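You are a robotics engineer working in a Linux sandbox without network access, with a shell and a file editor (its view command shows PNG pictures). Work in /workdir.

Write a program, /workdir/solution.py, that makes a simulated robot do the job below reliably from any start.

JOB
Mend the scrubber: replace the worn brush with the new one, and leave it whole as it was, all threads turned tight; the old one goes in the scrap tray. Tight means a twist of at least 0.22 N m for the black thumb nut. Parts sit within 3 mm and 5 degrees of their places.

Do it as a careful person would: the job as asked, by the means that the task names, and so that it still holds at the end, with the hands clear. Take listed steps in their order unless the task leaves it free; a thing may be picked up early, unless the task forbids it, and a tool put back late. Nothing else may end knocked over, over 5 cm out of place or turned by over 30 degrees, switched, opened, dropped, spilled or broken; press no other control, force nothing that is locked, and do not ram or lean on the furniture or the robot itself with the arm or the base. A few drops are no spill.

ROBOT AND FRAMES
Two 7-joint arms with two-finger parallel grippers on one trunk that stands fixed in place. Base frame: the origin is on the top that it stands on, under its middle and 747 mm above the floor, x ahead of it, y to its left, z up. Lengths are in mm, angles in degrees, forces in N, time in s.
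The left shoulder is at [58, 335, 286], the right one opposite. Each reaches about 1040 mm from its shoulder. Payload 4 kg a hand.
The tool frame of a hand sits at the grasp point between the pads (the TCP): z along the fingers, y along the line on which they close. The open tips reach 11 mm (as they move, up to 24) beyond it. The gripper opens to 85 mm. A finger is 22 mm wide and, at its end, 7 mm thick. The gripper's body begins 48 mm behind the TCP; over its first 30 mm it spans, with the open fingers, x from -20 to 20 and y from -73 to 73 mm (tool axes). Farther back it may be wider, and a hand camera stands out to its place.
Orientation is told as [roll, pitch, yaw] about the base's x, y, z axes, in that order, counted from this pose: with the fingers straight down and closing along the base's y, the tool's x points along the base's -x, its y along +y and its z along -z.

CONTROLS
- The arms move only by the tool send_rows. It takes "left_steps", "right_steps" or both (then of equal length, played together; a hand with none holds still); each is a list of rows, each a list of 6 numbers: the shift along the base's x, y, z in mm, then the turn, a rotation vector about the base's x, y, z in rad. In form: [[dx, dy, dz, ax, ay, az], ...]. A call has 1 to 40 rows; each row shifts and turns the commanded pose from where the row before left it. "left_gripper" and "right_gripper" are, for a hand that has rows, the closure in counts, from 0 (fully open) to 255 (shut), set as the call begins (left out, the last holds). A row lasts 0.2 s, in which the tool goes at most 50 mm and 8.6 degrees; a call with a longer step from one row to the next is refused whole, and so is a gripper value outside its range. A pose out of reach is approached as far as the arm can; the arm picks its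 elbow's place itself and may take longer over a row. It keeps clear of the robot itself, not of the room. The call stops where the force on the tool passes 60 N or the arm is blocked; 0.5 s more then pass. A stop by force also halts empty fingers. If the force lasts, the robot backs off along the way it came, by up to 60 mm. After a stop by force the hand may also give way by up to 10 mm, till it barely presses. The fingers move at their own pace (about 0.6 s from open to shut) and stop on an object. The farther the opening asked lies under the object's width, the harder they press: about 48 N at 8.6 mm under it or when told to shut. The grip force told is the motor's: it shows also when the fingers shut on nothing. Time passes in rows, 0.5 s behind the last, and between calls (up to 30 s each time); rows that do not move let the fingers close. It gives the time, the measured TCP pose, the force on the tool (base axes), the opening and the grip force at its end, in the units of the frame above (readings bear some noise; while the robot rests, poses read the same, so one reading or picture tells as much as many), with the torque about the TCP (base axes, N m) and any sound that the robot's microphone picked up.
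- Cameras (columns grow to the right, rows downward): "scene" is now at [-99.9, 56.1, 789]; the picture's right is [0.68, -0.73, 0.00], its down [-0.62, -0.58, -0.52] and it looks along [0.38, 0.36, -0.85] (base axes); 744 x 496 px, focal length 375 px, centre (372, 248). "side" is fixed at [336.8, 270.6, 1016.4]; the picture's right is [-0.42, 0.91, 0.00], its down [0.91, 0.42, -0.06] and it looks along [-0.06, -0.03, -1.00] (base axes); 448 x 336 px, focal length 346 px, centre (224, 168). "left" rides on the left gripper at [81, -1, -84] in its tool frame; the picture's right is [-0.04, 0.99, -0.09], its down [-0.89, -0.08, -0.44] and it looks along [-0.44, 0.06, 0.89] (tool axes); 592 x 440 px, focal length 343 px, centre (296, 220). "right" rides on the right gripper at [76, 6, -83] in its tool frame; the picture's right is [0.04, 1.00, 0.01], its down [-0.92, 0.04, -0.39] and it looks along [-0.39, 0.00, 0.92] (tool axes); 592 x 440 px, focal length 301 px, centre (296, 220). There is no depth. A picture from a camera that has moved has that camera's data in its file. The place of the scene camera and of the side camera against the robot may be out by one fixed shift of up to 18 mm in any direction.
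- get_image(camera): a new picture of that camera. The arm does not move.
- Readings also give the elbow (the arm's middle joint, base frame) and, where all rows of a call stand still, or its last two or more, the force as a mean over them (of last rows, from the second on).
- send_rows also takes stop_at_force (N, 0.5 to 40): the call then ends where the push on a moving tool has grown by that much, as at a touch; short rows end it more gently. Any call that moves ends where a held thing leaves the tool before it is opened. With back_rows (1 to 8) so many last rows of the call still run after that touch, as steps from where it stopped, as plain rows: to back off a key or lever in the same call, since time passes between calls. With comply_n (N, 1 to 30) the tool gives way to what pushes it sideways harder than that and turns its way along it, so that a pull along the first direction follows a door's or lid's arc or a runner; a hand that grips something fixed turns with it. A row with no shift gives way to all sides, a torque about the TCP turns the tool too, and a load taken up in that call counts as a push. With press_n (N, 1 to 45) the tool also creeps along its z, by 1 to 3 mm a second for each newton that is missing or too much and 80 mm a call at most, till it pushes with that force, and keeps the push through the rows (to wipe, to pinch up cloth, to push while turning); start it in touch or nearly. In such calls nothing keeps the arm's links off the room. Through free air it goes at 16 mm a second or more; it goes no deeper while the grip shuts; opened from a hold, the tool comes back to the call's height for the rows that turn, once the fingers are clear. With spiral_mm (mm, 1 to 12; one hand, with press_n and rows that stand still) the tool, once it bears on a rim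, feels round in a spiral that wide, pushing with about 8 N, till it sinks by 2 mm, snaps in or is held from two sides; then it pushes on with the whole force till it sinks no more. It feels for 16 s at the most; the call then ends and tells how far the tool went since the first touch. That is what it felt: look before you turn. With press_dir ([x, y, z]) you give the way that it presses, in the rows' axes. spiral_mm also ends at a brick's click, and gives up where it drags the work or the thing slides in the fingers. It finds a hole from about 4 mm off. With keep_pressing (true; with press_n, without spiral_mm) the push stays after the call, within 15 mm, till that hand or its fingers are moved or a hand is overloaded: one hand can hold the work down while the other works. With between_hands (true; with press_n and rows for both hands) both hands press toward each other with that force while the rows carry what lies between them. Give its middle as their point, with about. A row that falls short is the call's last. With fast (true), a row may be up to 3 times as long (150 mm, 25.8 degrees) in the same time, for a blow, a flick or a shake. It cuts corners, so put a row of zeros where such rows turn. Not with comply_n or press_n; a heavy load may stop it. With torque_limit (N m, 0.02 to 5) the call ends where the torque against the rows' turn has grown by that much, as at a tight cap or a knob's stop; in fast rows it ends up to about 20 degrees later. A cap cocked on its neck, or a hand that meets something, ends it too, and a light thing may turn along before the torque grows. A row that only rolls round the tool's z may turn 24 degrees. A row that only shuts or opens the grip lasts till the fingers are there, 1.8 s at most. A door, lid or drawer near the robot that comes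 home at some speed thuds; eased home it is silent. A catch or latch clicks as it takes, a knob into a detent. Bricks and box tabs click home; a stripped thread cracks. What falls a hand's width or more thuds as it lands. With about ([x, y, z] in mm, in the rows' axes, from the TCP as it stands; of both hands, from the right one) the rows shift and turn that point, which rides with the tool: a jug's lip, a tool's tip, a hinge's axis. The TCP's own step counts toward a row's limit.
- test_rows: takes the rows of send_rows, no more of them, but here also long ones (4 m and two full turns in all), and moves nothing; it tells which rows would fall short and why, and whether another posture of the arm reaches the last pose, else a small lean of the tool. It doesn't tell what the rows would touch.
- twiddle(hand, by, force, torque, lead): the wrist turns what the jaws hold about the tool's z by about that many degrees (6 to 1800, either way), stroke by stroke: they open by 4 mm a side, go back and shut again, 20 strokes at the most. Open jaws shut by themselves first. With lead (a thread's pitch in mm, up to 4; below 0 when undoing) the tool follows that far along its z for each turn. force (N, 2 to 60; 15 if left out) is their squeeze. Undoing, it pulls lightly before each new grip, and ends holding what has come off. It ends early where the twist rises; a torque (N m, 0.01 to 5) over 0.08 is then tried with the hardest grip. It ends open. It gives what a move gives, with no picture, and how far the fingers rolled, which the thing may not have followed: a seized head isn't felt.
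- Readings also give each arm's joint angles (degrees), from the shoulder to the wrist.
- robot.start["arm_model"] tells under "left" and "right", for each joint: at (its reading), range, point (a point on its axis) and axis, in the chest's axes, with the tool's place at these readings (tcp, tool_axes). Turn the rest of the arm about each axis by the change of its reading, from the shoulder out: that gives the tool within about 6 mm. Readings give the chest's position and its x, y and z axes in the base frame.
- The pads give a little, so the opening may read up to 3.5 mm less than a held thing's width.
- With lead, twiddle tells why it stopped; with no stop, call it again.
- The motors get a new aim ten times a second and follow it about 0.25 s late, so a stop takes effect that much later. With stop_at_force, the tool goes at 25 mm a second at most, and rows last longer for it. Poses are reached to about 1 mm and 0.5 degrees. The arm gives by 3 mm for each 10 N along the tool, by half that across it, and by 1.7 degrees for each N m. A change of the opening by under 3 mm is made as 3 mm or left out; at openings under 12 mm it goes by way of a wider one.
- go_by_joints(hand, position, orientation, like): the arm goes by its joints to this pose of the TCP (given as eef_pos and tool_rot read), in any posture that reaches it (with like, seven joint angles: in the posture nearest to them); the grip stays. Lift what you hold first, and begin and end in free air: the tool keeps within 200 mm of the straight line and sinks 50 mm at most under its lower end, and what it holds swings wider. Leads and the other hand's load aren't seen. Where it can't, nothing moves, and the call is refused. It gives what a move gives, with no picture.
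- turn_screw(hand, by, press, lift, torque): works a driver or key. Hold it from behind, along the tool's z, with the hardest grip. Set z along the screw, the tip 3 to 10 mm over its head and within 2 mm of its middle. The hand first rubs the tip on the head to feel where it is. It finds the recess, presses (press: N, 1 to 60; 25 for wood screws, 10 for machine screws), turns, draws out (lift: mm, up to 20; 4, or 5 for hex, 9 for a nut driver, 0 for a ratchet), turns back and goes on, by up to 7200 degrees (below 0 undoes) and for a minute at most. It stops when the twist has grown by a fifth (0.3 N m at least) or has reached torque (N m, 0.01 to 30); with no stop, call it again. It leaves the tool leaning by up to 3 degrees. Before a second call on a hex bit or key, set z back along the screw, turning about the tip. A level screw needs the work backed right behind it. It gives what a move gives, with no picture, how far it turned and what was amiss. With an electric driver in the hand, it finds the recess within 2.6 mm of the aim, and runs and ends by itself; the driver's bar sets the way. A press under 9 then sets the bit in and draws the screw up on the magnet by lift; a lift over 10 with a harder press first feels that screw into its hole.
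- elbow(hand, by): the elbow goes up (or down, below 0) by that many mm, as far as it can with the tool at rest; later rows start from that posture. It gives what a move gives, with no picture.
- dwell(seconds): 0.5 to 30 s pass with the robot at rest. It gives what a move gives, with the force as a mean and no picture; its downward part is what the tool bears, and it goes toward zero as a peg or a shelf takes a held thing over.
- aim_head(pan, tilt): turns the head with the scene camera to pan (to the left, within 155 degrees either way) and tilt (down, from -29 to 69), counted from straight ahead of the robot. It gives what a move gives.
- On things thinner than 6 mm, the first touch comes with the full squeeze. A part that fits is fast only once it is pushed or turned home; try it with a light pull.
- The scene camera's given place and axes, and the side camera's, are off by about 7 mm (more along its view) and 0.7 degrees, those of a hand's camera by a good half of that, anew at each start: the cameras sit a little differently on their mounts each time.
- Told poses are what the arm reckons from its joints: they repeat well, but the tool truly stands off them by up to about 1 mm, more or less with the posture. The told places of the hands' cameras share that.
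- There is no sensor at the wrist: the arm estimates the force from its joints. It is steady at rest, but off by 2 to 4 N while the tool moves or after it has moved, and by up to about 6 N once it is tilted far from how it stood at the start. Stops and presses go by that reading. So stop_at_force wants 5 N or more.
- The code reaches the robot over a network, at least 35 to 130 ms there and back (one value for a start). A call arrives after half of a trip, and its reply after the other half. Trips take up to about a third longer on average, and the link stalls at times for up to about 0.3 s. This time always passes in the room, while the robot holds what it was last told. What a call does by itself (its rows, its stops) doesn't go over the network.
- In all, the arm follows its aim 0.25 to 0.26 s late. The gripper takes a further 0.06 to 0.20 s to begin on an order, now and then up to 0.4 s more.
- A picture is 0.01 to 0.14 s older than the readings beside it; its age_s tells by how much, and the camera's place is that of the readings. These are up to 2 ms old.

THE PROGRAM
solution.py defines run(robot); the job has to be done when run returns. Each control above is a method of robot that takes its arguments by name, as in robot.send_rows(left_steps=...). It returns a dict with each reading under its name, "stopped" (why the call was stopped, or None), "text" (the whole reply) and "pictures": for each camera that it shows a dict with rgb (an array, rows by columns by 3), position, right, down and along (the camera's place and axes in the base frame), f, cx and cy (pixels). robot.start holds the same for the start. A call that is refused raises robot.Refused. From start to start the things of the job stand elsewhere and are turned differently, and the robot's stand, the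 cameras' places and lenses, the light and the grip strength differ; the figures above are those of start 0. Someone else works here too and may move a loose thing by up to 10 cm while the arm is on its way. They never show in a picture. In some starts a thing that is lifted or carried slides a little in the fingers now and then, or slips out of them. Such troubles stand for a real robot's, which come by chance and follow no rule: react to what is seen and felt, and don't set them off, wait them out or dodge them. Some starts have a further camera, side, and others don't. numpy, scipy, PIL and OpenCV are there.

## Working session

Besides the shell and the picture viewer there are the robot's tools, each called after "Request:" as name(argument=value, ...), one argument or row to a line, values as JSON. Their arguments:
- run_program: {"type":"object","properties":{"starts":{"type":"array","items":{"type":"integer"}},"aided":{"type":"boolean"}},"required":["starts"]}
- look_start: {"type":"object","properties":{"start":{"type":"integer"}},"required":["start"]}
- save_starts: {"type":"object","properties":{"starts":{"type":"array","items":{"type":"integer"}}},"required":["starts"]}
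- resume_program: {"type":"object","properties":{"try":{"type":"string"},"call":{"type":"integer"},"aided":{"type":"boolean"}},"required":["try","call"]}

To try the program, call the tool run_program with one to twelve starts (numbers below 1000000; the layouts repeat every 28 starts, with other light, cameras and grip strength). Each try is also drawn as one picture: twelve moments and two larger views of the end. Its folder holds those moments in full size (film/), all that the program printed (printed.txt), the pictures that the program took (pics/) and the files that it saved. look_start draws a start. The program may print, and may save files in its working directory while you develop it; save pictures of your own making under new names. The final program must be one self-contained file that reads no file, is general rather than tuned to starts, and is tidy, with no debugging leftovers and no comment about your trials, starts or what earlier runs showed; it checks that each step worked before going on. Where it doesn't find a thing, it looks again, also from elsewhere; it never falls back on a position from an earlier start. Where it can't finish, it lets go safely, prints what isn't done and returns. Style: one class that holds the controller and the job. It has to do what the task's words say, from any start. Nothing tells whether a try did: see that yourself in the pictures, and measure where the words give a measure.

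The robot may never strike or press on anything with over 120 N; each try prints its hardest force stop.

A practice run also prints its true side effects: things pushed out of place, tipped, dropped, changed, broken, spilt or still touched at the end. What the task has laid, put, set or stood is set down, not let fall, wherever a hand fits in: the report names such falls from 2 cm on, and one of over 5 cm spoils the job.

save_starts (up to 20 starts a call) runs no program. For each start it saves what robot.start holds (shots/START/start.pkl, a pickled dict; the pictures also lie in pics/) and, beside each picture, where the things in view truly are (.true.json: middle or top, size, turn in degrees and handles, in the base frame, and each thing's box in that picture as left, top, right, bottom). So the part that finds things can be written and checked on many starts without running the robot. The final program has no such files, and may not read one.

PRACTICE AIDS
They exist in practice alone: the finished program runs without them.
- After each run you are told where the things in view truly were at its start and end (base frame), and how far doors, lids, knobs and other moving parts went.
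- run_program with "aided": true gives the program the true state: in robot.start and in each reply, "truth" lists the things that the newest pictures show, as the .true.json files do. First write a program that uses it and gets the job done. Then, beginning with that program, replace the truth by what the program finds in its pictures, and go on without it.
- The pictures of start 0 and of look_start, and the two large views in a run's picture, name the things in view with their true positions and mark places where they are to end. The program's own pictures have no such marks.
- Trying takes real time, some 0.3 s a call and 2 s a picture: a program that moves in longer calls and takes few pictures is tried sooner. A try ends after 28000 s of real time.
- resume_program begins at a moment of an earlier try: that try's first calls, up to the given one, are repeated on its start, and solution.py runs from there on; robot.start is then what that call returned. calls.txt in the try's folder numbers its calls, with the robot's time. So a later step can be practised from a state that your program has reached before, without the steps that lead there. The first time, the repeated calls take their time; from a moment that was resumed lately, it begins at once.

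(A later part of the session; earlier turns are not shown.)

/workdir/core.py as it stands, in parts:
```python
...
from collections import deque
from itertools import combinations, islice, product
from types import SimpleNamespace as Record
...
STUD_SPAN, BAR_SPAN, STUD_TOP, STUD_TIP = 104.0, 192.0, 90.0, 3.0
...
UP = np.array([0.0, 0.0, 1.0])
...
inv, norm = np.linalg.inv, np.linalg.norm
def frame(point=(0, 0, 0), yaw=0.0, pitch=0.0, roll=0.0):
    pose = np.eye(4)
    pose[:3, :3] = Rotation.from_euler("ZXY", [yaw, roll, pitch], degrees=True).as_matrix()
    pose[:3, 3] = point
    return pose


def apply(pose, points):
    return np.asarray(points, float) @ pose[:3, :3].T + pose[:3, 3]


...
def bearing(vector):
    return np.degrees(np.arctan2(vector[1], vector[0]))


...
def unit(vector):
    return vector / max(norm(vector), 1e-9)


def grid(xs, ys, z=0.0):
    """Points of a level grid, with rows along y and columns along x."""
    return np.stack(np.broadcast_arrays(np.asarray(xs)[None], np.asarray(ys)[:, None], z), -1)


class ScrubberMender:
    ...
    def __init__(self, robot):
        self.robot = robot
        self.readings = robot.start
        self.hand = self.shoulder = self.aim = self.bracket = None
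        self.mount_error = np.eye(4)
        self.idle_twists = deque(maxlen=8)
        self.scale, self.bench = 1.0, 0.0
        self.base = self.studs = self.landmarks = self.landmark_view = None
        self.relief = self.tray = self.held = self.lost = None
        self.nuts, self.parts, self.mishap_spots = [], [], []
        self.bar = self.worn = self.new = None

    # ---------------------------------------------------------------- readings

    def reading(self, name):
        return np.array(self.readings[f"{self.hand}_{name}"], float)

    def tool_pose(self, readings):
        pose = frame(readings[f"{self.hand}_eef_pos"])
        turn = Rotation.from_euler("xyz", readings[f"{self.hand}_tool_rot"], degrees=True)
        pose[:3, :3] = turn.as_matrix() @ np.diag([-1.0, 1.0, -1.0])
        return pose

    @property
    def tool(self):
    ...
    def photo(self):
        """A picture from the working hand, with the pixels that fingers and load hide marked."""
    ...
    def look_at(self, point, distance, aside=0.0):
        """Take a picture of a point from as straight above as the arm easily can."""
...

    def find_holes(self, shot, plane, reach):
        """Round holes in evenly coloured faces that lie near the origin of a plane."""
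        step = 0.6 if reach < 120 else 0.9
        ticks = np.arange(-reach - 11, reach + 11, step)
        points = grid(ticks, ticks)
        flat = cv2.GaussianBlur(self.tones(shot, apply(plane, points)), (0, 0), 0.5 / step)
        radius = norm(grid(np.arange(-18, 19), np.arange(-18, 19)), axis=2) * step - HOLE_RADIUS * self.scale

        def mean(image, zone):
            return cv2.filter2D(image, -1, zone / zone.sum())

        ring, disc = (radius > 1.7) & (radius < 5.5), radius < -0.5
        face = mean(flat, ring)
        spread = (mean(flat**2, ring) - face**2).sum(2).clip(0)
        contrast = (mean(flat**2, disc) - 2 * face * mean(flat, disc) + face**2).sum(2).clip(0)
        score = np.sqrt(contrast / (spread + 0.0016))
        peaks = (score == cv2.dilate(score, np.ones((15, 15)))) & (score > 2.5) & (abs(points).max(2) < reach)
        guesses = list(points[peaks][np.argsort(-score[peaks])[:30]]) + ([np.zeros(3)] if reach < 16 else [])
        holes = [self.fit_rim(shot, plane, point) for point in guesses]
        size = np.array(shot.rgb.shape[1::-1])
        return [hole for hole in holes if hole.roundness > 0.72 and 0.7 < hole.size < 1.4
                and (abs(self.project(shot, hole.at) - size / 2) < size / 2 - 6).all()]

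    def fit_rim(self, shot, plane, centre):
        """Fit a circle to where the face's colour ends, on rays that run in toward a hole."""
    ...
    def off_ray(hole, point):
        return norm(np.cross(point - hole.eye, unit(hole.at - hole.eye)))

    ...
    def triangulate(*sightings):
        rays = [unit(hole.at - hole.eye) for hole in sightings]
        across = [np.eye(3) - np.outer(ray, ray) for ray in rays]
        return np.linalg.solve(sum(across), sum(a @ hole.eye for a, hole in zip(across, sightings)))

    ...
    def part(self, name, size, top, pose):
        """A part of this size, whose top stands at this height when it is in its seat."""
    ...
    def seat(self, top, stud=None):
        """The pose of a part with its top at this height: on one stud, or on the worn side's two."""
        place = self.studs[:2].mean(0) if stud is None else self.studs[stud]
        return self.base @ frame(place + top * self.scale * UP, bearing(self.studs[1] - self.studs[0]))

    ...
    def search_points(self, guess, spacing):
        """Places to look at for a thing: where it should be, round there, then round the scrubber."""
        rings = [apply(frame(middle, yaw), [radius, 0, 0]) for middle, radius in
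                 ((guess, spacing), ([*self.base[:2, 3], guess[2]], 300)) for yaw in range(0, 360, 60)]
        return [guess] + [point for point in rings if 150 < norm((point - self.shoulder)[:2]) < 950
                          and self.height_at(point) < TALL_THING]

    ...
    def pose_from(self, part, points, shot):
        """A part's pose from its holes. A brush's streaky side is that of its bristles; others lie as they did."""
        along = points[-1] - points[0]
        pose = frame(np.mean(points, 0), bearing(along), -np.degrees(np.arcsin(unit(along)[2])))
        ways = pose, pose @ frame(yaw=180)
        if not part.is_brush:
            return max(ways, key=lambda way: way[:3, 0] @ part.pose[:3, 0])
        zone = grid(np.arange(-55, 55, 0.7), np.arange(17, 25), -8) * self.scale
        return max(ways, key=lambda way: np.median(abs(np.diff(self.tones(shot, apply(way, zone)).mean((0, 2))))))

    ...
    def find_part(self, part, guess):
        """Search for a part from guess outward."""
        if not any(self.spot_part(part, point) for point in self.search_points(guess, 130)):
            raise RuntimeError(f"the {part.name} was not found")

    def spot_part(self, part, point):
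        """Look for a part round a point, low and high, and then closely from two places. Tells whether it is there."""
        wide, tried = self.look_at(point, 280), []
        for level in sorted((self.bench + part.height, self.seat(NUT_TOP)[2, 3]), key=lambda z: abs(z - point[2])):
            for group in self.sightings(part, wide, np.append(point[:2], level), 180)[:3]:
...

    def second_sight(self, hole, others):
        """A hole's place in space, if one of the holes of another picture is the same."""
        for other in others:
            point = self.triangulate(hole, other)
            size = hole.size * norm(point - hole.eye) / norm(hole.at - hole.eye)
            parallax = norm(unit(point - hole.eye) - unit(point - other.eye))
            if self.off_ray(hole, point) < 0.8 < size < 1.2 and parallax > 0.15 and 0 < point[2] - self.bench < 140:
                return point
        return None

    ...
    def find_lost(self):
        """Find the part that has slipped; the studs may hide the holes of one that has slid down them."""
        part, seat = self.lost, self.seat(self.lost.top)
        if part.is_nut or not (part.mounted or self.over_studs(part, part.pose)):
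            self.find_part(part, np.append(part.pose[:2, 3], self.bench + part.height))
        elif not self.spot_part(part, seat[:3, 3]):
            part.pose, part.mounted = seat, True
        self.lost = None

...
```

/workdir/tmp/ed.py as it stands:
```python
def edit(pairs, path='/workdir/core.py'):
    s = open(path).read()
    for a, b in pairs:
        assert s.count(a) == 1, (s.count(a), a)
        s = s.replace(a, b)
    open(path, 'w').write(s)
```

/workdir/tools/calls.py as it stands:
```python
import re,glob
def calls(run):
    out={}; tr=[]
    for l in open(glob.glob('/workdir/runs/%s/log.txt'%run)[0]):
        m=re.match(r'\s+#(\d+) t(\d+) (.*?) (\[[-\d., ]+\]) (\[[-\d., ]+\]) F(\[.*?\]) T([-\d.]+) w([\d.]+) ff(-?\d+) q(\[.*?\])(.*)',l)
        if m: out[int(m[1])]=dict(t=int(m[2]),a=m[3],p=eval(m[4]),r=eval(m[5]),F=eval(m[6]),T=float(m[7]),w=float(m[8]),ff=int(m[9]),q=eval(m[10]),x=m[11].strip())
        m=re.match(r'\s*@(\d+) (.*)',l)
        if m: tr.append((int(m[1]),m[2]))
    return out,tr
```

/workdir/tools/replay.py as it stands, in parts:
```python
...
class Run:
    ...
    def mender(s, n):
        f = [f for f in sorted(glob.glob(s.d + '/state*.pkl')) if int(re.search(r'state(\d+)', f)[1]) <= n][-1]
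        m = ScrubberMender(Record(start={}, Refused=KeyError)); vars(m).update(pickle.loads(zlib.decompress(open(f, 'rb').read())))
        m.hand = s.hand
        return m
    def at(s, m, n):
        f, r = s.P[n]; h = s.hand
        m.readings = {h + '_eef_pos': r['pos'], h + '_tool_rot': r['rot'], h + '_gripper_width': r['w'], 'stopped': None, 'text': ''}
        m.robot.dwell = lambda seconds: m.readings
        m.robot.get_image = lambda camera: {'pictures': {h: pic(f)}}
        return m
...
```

View /workdir/tmp/m1.png

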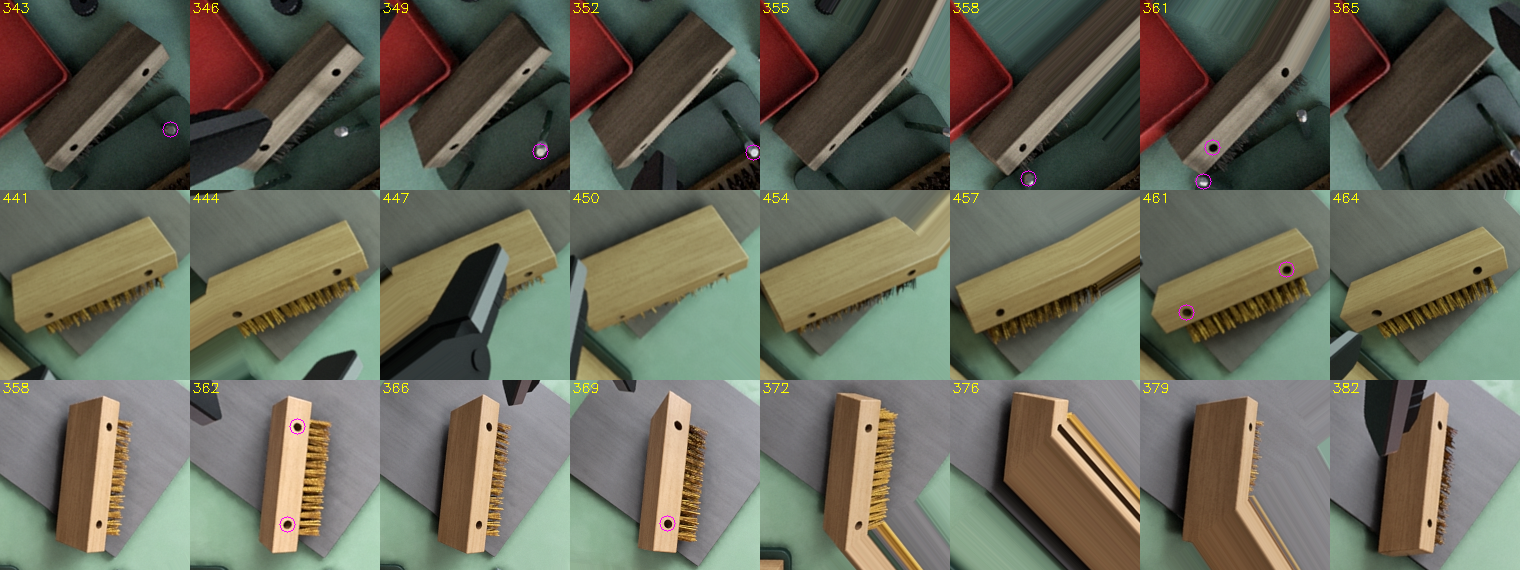

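```bash
cd /workdir/tmp && cat > e4.py <<'E'
from ed import edit
edit([
('''from itertools import combinations, islice, product''','''from itertools import combinations, islice, permutations, product'''),
('''    def find_holes(self, shot, plane, reach):
        """Round holes in evenly coloured faces that lie near the origin of a plane."""
''','''    def find_spots(self, shot, plane, reach, clarity):
        """Points near the origin of a plane at which a hole-sized spot stands out from an evenly coloured face."""
'''),
('''(score > 2.5) & (abs(points).max(2) < reach)
        guesses = list(points[peaks][np.argsort(-score[peaks])[:30]]) + ([np.zeros(3)] if reach < 16 else [])
''','''(score > clarity) & (abs(points).max(2) < reach)
        return list(points[peaks][np.argsort(-score[peaks])[:30]])

    def find_holes(self, shot, plane, reach):
        """Round holes that lie near the origin of a plane."""
        guesses = self.find_spots(shot, plane, reach, 2.5) + ([np.zeros(3)] if reach < 16 else [])
'''),
('''        along = points[-1] - points[0]
        pose = frame(np.mean(points, 0), bearing(along), -np.degrees(np.arcsin(unit(along)[2])))
        ways = pose, pose @ frame(yaw=180)
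''','''        ways = spanning(points[0], points[-1]), spanning(points[-1], points[0])
'''),
('''def grid(xs, ys, z=0.0):''','''def spanning(start, end):
    """The frame midway between two points, with x along them and y level."""
    return frame((start + end) / 2, bearing(end - start), -np.degrees(np.arcsin(unit(end - start)[2])))


def grid(xs, ys, z=0.0):'''),
('''        if not any(self.spot_part(part, point) for point in self.search_points(guess, 130)):
            raise RuntimeError(f"the {part.name} was not found")

    def spot_part(self, part, point):
        """Look for a part round a point, low and high, and then closely from two places. Tells whether it is there."""
        wide, tried = self.look_at(point, 280), []
''','''        spots = []
        for point in self.search_points(guess, 130):
            wide = self.look_at(point, 280)
            if self.spot_part(part, point, wide):
                return
            spots += [Record(at=point + spot, eye=wide.eye[:3, 3], shot=wide)
                      for spot in self.find_spots(wide, frame(point), 200, 1.5) if part.is_brush]
            if self.fix_tipped(part, spots):
                return
        raise RuntimeError(f"the {part.name} was not found")

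    def spot_part(self, part, point, wide):
        """Seek a part round a point of a wide picture, then closely from two places. Tells whether it is there."""
        tried = []
'''),
('''        elif not self.spot_part(part, seat[:3, 3]):''','''        elif not self.spot_part(part, seat[:3, 3], self.look_at(seat[:3, 3], 280)):'''),
('''    def second_sight(self, hole, others):''','''    def fix_tipped(self, brush, spots):
        """Set the pose of a brush that leans on its bristles: the slant at which two spots are round holes."""
        holes, best = [], 0.7
        for a, b in combinations(spots, 2):
            if norm(a.eye - b.eye) > 60 and norm(a.at - b.at) < 40:
                point = self.triangulate(a, b)
                if self.off_ray(a, point) < 0.8 and 20 < point[2] - self.bench < 90:
                    holes.append(Record(at=point, shots=(a.shot, b.shot)))
        for (a, b), slant in product(permutations(holes, 2), range(35, 71, 7)):
            if abs(norm(a.at - b.at) - STUD_SPAN * self.scale) < 2.5 and abs(a.at[2] - b.at[2]) < 20:
                pose = spanning(a.at, b.at) @ frame(roll=-slant)
                roundness = np.mean([self.fit_rim(shot, pose, centre).roundness
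                                     for hole, centre in zip((a, b), brush.holes) for shot in hole.shots])
                if roundness > best:
                    best, brush.pose, brush.mounted = roundness, pose, False
        return best > 0.7

    def second_sight(self, hole, others):'''),
])
E
python3 e4.py; cat > t8.py <<'E'
import sys,time; sys.path.insert(0,'/workdir/tools')
from replay import *
from calls import calls
T={215:[411,-241,22],220:[692,657,26],222:[565,550,22]}
for s,p in T.items():
    r=Run('023_start%d'%s); tr=calls('023_start%d'%s)[1]
    n0=[n for n,t in tr if 'slipped' in t][-1]; n1=[n for n,t in tr if 'not found' in t][0]
    ns=[n for n in sorted(r.P) if n0<n<=n1]; m=r.mender(ns[0]); spots=[]; b=m.worn if s==215 else m.new
    for n in ns[:5]:
        sh=r.at(m,n).photo(); d=sh.eye[:3,:3]@[0,-.08,1]; point=sh.eye[:3,3]+d*(m.bench+b.height-sh.eye[2,3])/d[2]; t=time.time()
        new=[Record(at=point+x,eye=sh.eye[:3,3],shot=sh) for x in m.find_spots(sh,frame(point),200,1.5)]; spots+=new
        ok=m.fix_tipped(b,spots)
        print(s,n,len(new),ok,'%.1fs'%(time.time()-t),*((b.pose[:3,3]-m.bench*UP,'yaw %.0f slant %.0f'%(bearing(b.pose[:3,1]),np.degrees(np.arcsin(-b.pose[2,1]))),apply(b.pose,b.corners.mean(0))-p) if ok else ()))
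E
python3 t8.py
```

```text
215 343 30 False 0.2s
215 346 30 False 0.2s
215 349 30 True 0.4s [ 424.46 -254.91   43.17] yaw -45 slant 56 [-1.14  0.16  0.13]
215 352 30 True 0.4s [ 424.46 -254.91   43.17] yaw -45 slant 56 [-1.14  0.16  0.13]
215 355 30 True 0.8s [ 424.46 -254.91   43.17] yaw -45 slant 56 [-1.14  0.16  0.13]
220 441 30 False 0.2s
220 444 30 True 0.2s [694.39 650.83  58.24] yaw -67 slant 35 [ 0.03 -0.55 -4.93]
220 447 22 True 0.4s [694.39 650.83  58.24] yaw -67 slant 35 [ 0.03 -0.55 -4.93]
220 450 25 True 0.5s [694.39 650.83  58.24] yaw -67 slant 35 [ 0.03 -0.55 -4.93]
220 454 30 True 1.0s [694.39 650.83  58.24] yaw -67 slant 35 [ 0.03 -0.55 -4.93]
222 358 30 False 0.2s
222 362 30 True 0.2s [572.7  549.49  57.63] yaw -6 slant 35 [ 2.14  0.07 -1.89]
222 366 30 True 0.6s [572.7  549.49  57.63] yaw -6 slant 35 [ 2.14  0.07 -1.89]
222 369 30 True 2.3s [572.7  549.49  57.63] yaw -6 slant 35 [ 2.14  0.07 -1.89]
222 372 30 True 7.1s [572.7  549.49  57.63] yaw -6 slant 35 [ 2.14  0.07 -1.89]
```

```bash
cd /workdir && wc -l core.py && sed -n 1,420p core.py
```

```text
1358 core.py
"""Mend a boot scrubber: swap its worn side brush for the new one.

Lengths are in mm and angles in degrees; poses are 4x4 matrices in the base frame.
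A part's frame lies in its top face, midway between its holes, with x along it and y toward its
bristles. The scrubber's frame lies on the bench under its middle, with y away from the worn side.
"""
from collections import deque
from itertools import combinations, islice, permutations, product
from types import SimpleNamespace as Record

import cv2
import numpy as np
from scipy.optimize import least_squares
from scipy.spatial.transform import Rotation

# The scrubber's proportions; its true scale is measured.
STUD_SPAN, BAR_SPAN, STUD_TOP, STUD_TIP = 104.0, 192.0, 90.0, 3.0
BRUSH_TOP, BAR_TOP, NUT_TOP = 69.0, 79.0, 97.0
PLATE_HALF = np.array([90.0, 120.0])
HOLE_RADIUS, LEAD = 4.3, 1.25
BOARD_TOP, TRAY_FLOOR, TRAY_RIM = 8.0, 4.0, 32.0
LOW_THING, TALL_THING = 45.0, 265.0

# The arm.
UPPER_ARM, FOREARM, HAND = 420.8, 314.3, 309.5
NEAREST, FARTHEST = 256.0, 720.0
OPEN, SHUT = 85.0, 0.0
TOUCH, BUMP = 6.0, 15.0
TIGHT, TWIST_NOISE = 0.22, 0.16
LIGHT_GRIP = 2.8  # this far under a nut's width, the pads slip before they could turn the loose scrubber

MAP_STEP, MAP_HALF = 5.0, 520.0
UP = np.array([0.0, 0.0, 1.0])
FINGERS_DOWN = np.diag([1.0, -1.0, -1.0, 1.0])
inv, norm = np.linalg.inv, np.linalg.norm


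def frame(point=(0, 0, 0), yaw=0.0, pitch=0.0, roll=0.0):
    pose = np.eye(4)
    pose[:3, :3] = Rotation.from_euler("ZXY", [yaw, roll, pitch], degrees=True).as_matrix()
    pose[:3, 3] = point
    return pose


def apply(pose, points):
    return np.asarray(points, float) @ pose[:3, :3].T + pose[:3, 3]


def shifted(pose, shift):
    pose = pose.copy()
    pose[:3, 3] += shift
    return pose


def at_height(pose, z):
    return shifted(pose, (z - pose[2, 3]) * UP)


def apart(pose, other, tolerance=3.0):
    """Whether two poses put some point within 100 mm of them this far apart."""
    return abs(apply(pose, 100 * np.eye(3)) - apply(other, 100 * np.eye(3))).max() > tolerance


def bearing(vector):
    return np.degrees(np.arctan2(vector[1], vector[0]))


def wrap(angle):
    return (angle + 180) % 360 - 180


def unit(vector):
    return vector / max(norm(vector), 1e-9)


def spanning(start, end):
    """The frame midway between two points, with x along them and y level."""
    return frame((start + end) / 2, bearing(end - start), -np.degrees(np.arcsin(unit(end - start)[2])))


def grid(xs, ys, z=0.0):
    """Points of a level grid, with rows along y and columns along x."""
    return np.stack(np.broadcast_arrays(np.asarray(xs)[None], np.asarray(ys)[:, None], z), -1)


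class ScrubberMender:
    """Controller, perception and job. A step that goes wrong raises RuntimeError."""

    def __init__(self, robot):
        self.robot = robot
        self.readings = robot.start
        self.hand = self.shoulder = self.aim = self.bracket = None
        self.mount_error = np.eye(4)
        self.idle_twists = deque(maxlen=8)
        self.scale, self.bench = 1.0, 0.0
        self.base = self.studs = self.landmarks = self.landmark_view = None
        self.relief = self.tray = self.held = self.lost = None
        self.nuts, self.parts, self.mishap_spots = [], [], []
        self.bar = self.worn = self.new = None

    # ---------------------------------------------------------------- readings

    def reading(self, name):
        return np.array(self.readings[f"{self.hand}_{name}"], float)

    def tool_pose(self, readings):
        pose = frame(readings[f"{self.hand}_eef_pos"])
        turn = Rotation.from_euler("xyz", readings[f"{self.hand}_tool_rot"], degrees=True)
        pose[:3, :3] = turn.as_matrix() @ np.diag([-1.0, 1.0, -1.0])
        return pose

    @property
    def tool(self):
        return self.tool_pose(self.readings)

    @property
    def opening(self):
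        return float(self.reading("gripper_width"))

    @property
    def twist(self):
        return float(self.reading("ft_torque")[2])

    def use(self, hand):
        """Make this the hand that all motions and pictures refer to."""
        start = self.robot.start
        joints = start["arm_model"][hand]["point"]
        self.hand = hand
        self.shoulder = np.add(start["chest position"], [*joints[0][:2], joints[1][2]])
        self.bracket = inv(self.tool_pose(start)) @ self.picture(start["pictures"][hand]).eye
        self.aim = self.tool

    # ---------------------------------------------------------------- reach

    def wrist(self, pose):
        """The wrist's place, seen from the shoulder."""
        return pose[:3, 3] - HAND * pose[:3, 2] - self.shoulder

    def attitude(self, pose):
        """The tool's lean (a rotation vector), and its heading from straight away from the shoulder."""
        axis = pose[:3, 2]
        lean = unit(np.array([axis[1], -axis[0], 0])) * np.arccos(np.clip(-axis[2], -1, 1))
        heading = bearing(Rotation.from_rotvec(-lean).apply(pose[:3, 0]))
        return lean, wrap(heading - bearing(self.wrist(pose)))

    def posture(self, pose):
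        """The joint angles that reach a pose with the elbow on top."""
        wrist = self.wrist(pose)
        span = np.clip(norm(wrist), NEAREST, FARTHEST)
        slope = np.degrees(np.arccos(unit(wrist)[2]))
        upper, lower = (np.degrees(np.arccos((span**2 + a**2 - b**2) / (2 * span * a)))
                        for a, b in ((UPPER_ARM, FOREARM), (FOREARM, UPPER_ARM)))
        hand = inv(frame(yaw=bearing(wrist), pitch=slope + lower)) @ pose @ frame(yaw=180)
        twist, bend, roll = Rotation.from_matrix(hand[:3, :3]).as_euler("ZYZ", degrees=True)
        mirror = -np.sign(self.robot.start["arm_model"][self.hand]["axis"][0][2])
        return np.array([-mirror * bearing(wrist), slope - upper, 0, upper + lower, mirror * twist, bend, mirror * roll])

    def strain(self, pose):
        """How near a pose brings the joints to their ends: 0 at ease, infinite out of reach."""
        wrist = self.wrist(pose)
        span = norm(wrist)
        if not NEAREST <= span <= FARTHEST or norm(wrist[:2]) < 170:
            return np.inf
        twist, bend, roll = self.posture(pose)[4:]
        roll = max(abs(roll), abs(self.attitude(pose)[1]))
        if abs(twist) > 70 or not 18 < bend < 108 or roll > 160:
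            return np.inf
        return (roll / 150) ** 4 + max(0, 1 - min(span - NEAREST, FARTHEST - span) / 25)

    def within_reach(self, pose):
        """The pose, moved level toward or away from the shoulder as far as the arm needs."""
        wrist = self.wrist(pose)
        radius = norm(wrist[:2])
        ends = np.sqrt(np.maximum(np.square([NEAREST, FARTHEST]) - wrist[2] ** 2, 170**2)) + [0.1, -0.1]
        return shifted(pose, wrist * [1, 1, 0] * (np.clip(radius, *ends) / radius - 1))

    @staticmethod
    def tip_reach(opening):
        """How far the finger tips stand beyond the TCP; they swing on 57 mm links."""
        return np.sqrt(57.15**2 - (opening / 2 - 5.9) ** 2) - 32.85

    def hand_outline(self, opening):
        """Outermost points of fingers, body and camera, and the camera's line of sight, in the tool's frame."""
        half, (x, y, z) = opening / 2, self.bracket[:3, 3]
        levels = [(11, half + 8, self.tip_reach(opening)), (14, half + 22, -10), (20, half + 31, -45),
                  (35, 35, -110), (35, 35, -180), (35, 35, -250)]
        body = [(i * dx, j * dy, dz) for dx, dy, dz in levels for i in (-1, 1) for j in (-1, 1)]
        sight = np.linspace([x, y, z + 15], [0, 0, 20], 5)[1:-1]
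        return np.array([*body, *product((x - 10, x + 22), (y - 40, y, y + 40), [z + 15]), *sight])

    # ---------------------------------------------------------------- motion

    def send(self, poses, opening=None, **options):
        """Run the tool through the poses, one row each. Tells whether a stop ended that early."""
        if opening is not None:
            options[f"{self.hand}_gripper"] = int(np.clip(round((OPEN - opening) * 3), 0, 255))
        for first in range(0, len(poses), 40):
            chain = [self.aim] + poses[first:first + 40]
            shifts = np.diff(np.round([pose[:3, 3] for pose in chain], 1), axis=0)  # rows count in 0.1 mm
            turns = Rotation.from_matrix([b[:3, :3] @ a[:3, :3].T for a, b in zip(chain, chain[1:])]).as_rotvec()
            options[f"{self.hand}_steps"] = np.hstack([shifts, turns]).tolist()
            self.readings = self.robot.send_rows(**options)
            stopped, short = self.readings["stopped"], "out of reach" in self.readings["text"]
            self.aim = self.tool if stopped or short else chain[-1]
            if self.reading("finger_force") < 2:
                self.idle_twists.append(self.twist)
            self.check_grip()
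            if stopped and options.keys() & {"stop_at_force", "spiral_mm", "torque_limit"}:
                return True
            if stopped or norm((self.tool - chain[-1])[:3, 3]) > 12:
                raise RuntimeError(f"the arm did not get there ({stopped or 'out of reach'})")
        return False

    def glide(self, start, goal, pace):
        """Poses from start to goal, turning the way round that the wrist's roll allows."""
        (lean0, heading0), (lean1, heading1) = self.attitude(start), self.attitude(goal)
        side0, side1 = bearing(self.wrist(start)), bearing(self.wrist(goal))
        turn, shift = wrap(side1 - side0) + heading1 - heading0, goal[:3, 3] - start[:3, 3]
        count = 1 + int(max(norm(shift) / pace, (abs(turn) + np.degrees(norm(lean1 - lean0))) / 8))
        poses = []
        for share in np.arange(1, count + 1) / count:
            pose = frame(start[:3, 3] + share * shift, side0 + heading0 + share * turn) @ FINGERS_DOWN
            pose[:3, :3] = Rotation.from_rotvec(lean0 + share * (lean1 - lean0)).as_matrix() @ pose[:3, :3]
            poses.append(pose)
        return poses

    def move(self, goal, opening=None):
        """Move in a straight line through free air; on the way down among things, slowly and ready to stop."""
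        wary = self.depth(goal) > max(self.depth(self.aim), 0) + 5
        poses = [self.aim]
        for pose in self.glide(self.aim, goal, 5 if wary else 25 if self.held else 35):
            poses += self.glide(poses[-1], self.within_reach(pose), 40)
        if self.send(poses[1:] + self.glide(poses[-1], goal, 25), opening, **({"stop_at_force": BUMP} if wary else {})):
            raise RuntimeError("the hand met something on its way down")
        self.trim_aim()

    def depth(self, pose):
        """How far hand and load are, at a pose, under the height at which they pass well over the scrubber."""
        points = self.hand_outline(self.opening)
        if self.held:
            points = np.vstack([points, apply(inv(self.held.grasp), self.held.corners)])
        return self.bench + NUT_TOP * self.scale + 25 - apply(pose, points)[:, 2].min()

    def swing(self, goal):
        """Cross free air by the joints, in hops short enough to run straight, bringing the elbow on top."""
        joints = self.reading("joint angles")
        astray = wrap(joints - self.posture(self.aim))
        poses = self.glide(self.aim, goal, 1e-3 + norm((goal - self.aim)[:3, 3]) / 30)
        for pose, rest in zip(map(self.within_reach, poses), np.linspace(1, 0, len(poses) + 1)[1:]):
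            like = self.posture(pose) + rest * astray
            if rest and abs(like - joints)[:6].max() < 25:
                continue
            turn = Rotation.from_matrix(pose[:3, :3] * [-1, 1, -1]).as_euler("xyz", degrees=True)
            try:
                self.readings = self.robot.go_by_joints(hand=self.hand, position=pose[:3, 3].tolist(),
                                                        orientation=turn.tolist(), like=like.tolist())
                self.aim = self.tool
            except self.robot.Refused:
                self.move(pose)
            self.check_grip()
            if self.readings["stopped"]:
                raise RuntimeError(f"the arm did not get there ({self.readings['stopped']})")
            joints = like

    def trim_aim(self):
        """Learn from where the free tool stands how its aim is off."""
        gain = 1.0 if norm((self.tool - self.aim)[:3, 3]) > 2 else 0.3
        miss = inv(self.aim) @ self.tool
        share = frame(gain * miss[:3, 3])
        share[:3, :3] = (Rotation.from_matrix(miss[:3, :3]) ** gain).as_matrix()
        self.aim = self.aim @ share

    def travel(self, goal, opening=None):
        """Go to a pose by way of a height at which hand and load clear the scrubber."""
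        start, end = (self.within_reach(shifted(pose, max(self.depth(pose), 0) * UP)) for pose in (self.aim, goal))
        if self.tall_between(start[:3, 3], end[:3, 3]):
            z = max(start[2, 3], end[2, 3])
            start, end = (self.within_reach(at_height(pose, z)) for pose in (start, end))
        if apart(self.aim, goal):
            if apart(self.aim, start):
                self.move(start)
            self.swing(end)
        if apart(self.aim, goal) or opening is not None and abs(opening - self.opening) > 3:
            self.move(goal, opening=opening)

    def settle(self, goal):
        """Reach a pose as exactly as the joints' friction lets the arm."""
        for _ in range(4):
            miss = apply(self.tool, [[50, 0, 25], [-50, 0, 25]]) - apply(goal, [[50, 0, 25], [-50, 0, 25]])
            if norm(miss[:, :2], axis=1).max() < 0.6 and abs(miss[:, 2]).max() < 1.2:
                return
            self.move(goal)

    def feel(self, shift, pace=2.0, force=TOUCH):
        """Shift the tool till it touches something. Tells whether it did."""
        goal = shifted(self.aim, shift)
        for _ in range(6):
            before = self.tool[:3, 3]
            if not self.send(self.glide(self.aim, goal, pace), stop_at_force=force):
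                return False
            rest = (goal - self.tool)[:3, 3] @ unit(shift)
            self.aim = shifted(goal, -rest * unit(shift))
            if norm(self.tool[:3, 3] - before) < 1.0:
                break
        return True

    def grip(self, opening):
        self.send([self.aim], opening)

    def rise(self, z):
        """Bring the hand up to a height, with the fingers straight down."""
        heading = bearing(self.wrist(self.aim)) + self.attitude(self.aim)[1]
        self.move(self.within_reach(frame([*self.aim[:2, 3], z], heading) @ FINGERS_DOWN))

    def stow(self, hand):
        """Draw an arm up and in, out of the other one's way."""
        self.use(hand)
        side = -20 * np.sign(self.shoulder[1])
        place = apply(frame(self.shoulder, side), [250, 0, 195])
        self.rise(400)
        self.swing(frame(place, side + 0.7 * self.attitude(self.aim)[1]) @ FINGERS_DOWN)

    # ---------------------------------------------------------------- pictures

    @staticmethod
    def picture(data):
        eye = np.eye(4)
        eye[:3] = np.column_stack([data["right"], data["down"], data["along"], data["position"]])
        lens = np.array([[data["f"], 0, data["cx"] - 0.5], [0, data["f"], data["cy"] - 0.5], [0, 0, 1]])
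        rgb = np.asarray(data["rgb"], np.float32)
        return Record(rgb=rgb, eye=eye, lens=lens, clear=np.ones(rgb.shape[:2], np.uint8))

    def photo(self):
        """A picture from the working hand, with the pixels that fingers and load hide marked."""
        self.readings = self.robot.dwell(seconds=0.5)
        self.check_grip()
        shot = self.picture(self.robot.get_image(camera=self.hand)["pictures"][self.hand])
        shot.eye = shot.eye @ self.mount_error
        half = self.opening / 2
        finger = np.array([*product((-17, 17), (half - 6, half + 16), (self.tip_reach(self.opening) + 5, -15)),
                           *product((-25, 25), (half - 10, half + 36), (-15, -45))])
        bodies = [finger, finger * [1, -1, 1]]
        if self.held:
            bodies.append(apply(inv(self.held.grasp), self.held.corners * 1.1))
        for body in bodies:
            outline = self.project(shot, apply(self.tool, body)).clip(-5000, 5000).astype(np.int32)
            cv2.fillConvexPoly(shot.clear, cv2.convexHull(outline), 0)
        return shot

    @staticmethod
    def project(shot, points):
        seen = apply(inv(shot.eye), points) @ shot.lens.T
        return seen[..., :2] / np.maximum(seen[..., 2:], 1.0)

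    def colours(self, shot, points):
        pixels = self.project(shot, points).astype(np.float32)
        return cv2.remap(shot.rgb, pixels, None, cv2.INTER_CUBIC, borderMode=cv2.BORDER_REPLICATE).clip(0, 255)

    def tones(self, shot, points):
        """Colours on a log scale, on which light and colour cast only add a constant."""
        return np.log(self.colours(shot, points) + 10)

    def visible(self, shot, points):
        return cv2.remap(shot.clear, self.project(shot, points).astype(np.float32), None, cv2.INTER_NEAREST) > 0

    def aimed(self, point, distance, heading, pitch=0.0, roll=0.0, aside=0.0):
        """The tool pose at which the hand's camera has the point in the open part of its picture."""
        pose = frame(yaw=bearing(point - self.shoulder) + heading, pitch=pitch, roll=roll) @ FINGERS_DOWN
        return shifted(pose, point - apply(pose @ self.bracket, distance * unit(np.array([aside, -0.08, 1]))))

    def look_at(self, point, distance, aside=0.0):
        """Take a picture of a point from as straight above as the arm easily can."""
        now, options = self.attitude(self.aim)[1], []
        for heading, pitch, stretch in product(range(-120, 121, 15), (-15, 0, -30, -45), (1, 1.3, 1.7)):
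            pose = self.within_reach(self.aimed(point, stretch * distance, heading, pitch, aside=aside))
            sight = apply(inv(pose @ self.bracket), point)
            cost = 80 * norm(unit(sight) - unit(np.array([aside, -0.08, 1]))) ** 2 + 8 * abs(norm(sight) / distance - 1)
            cost += abs(pitch + 15) / 15 + abs(heading - now) / 120
            options.append((cost + self.strain(pose) + self.clash(pose, self.opening) / 10, pose))
        cost, pose = min(options, key=lambda option: option[0])
        if not np.isfinite(cost):
            raise RuntimeError("there is no place to look from")
        self.travel(pose, None if self.held else OPEN)
        return self.photo()

    # ---------------------------------------------------------------- finding holes

    def find_spots(self, shot, plane, reach, clarity):
        """Points near the origin of a plane at which a hole-sized spot stands out from an evenly coloured face."""
        step = 0.6 if reach < 120 else 0.9
        ticks = np.arange(-reach - 11, reach + 11, step)
        points = grid(ticks, ticks)
        flat = cv2.GaussianBlur(self.tones(shot, apply(plane, points)), (0, 0), 0.5 / step)
        radius = norm(grid(np.arange(-18, 19), np.arange(-18, 19)), axis=2) * step - HOLE_RADIUS * self.scale

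        def mean(image, zone):
            return cv2.filter2D(image, -1, zone / zone.sum())

        ring, disc = (radius > 1.7) & (radius < 5.5), radius < -0.5
        face = mean(flat, ring)
        spread = (mean(flat**2, ring) - face**2).sum(2).clip(0)
        contrast = (mean(flat**2, disc) - 2 * face * mean(flat, disc) + face**2).sum(2).clip(0)
        score = np.sqrt(contrast / (spread + 0.0016))
        peaks = (score == cv2.dilate(score, np.ones((15, 15)))) & (score > clarity) & (abs(points).max(2) < reach)
        return list(points[peaks][np.argsort(-score[peaks])[:30]])

    def find_holes(self, shot, plane, reach):
        """Round holes that lie near the origin of a plane."""
        guesses = self.find_spots(shot, plane, reach, 2.5) + ([np.zeros(3)] if reach < 16 else [])
        holes = [self.fit_rim(shot, plane, point) for point in guesses]
        size = np.array(shot.rgb.shape[1::-1])
        return [hole for hole in holes if hole.roundness > 0.72 and 0.7 < hole.size < 1.4
                and (abs(self.project(shot, hole.at) - size / 2) < size / 2 - 6).all()]

    def fit_rim(self, shot, plane, centre):
        """Fit a circle to where the face's colour ends, on rays that run in toward a hole."""
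        angles = np.linspace(0, 2 * np.pi, 48, endpoint=False)
        rays = np.column_stack([np.cos(angles), np.sin(angles), np.zeros(48)])
        model, each, radius = rays + UP, np.arange(48), HOLE_RADIUS * self.scale
        for span in (2.5, 1.5, 1.2):
```

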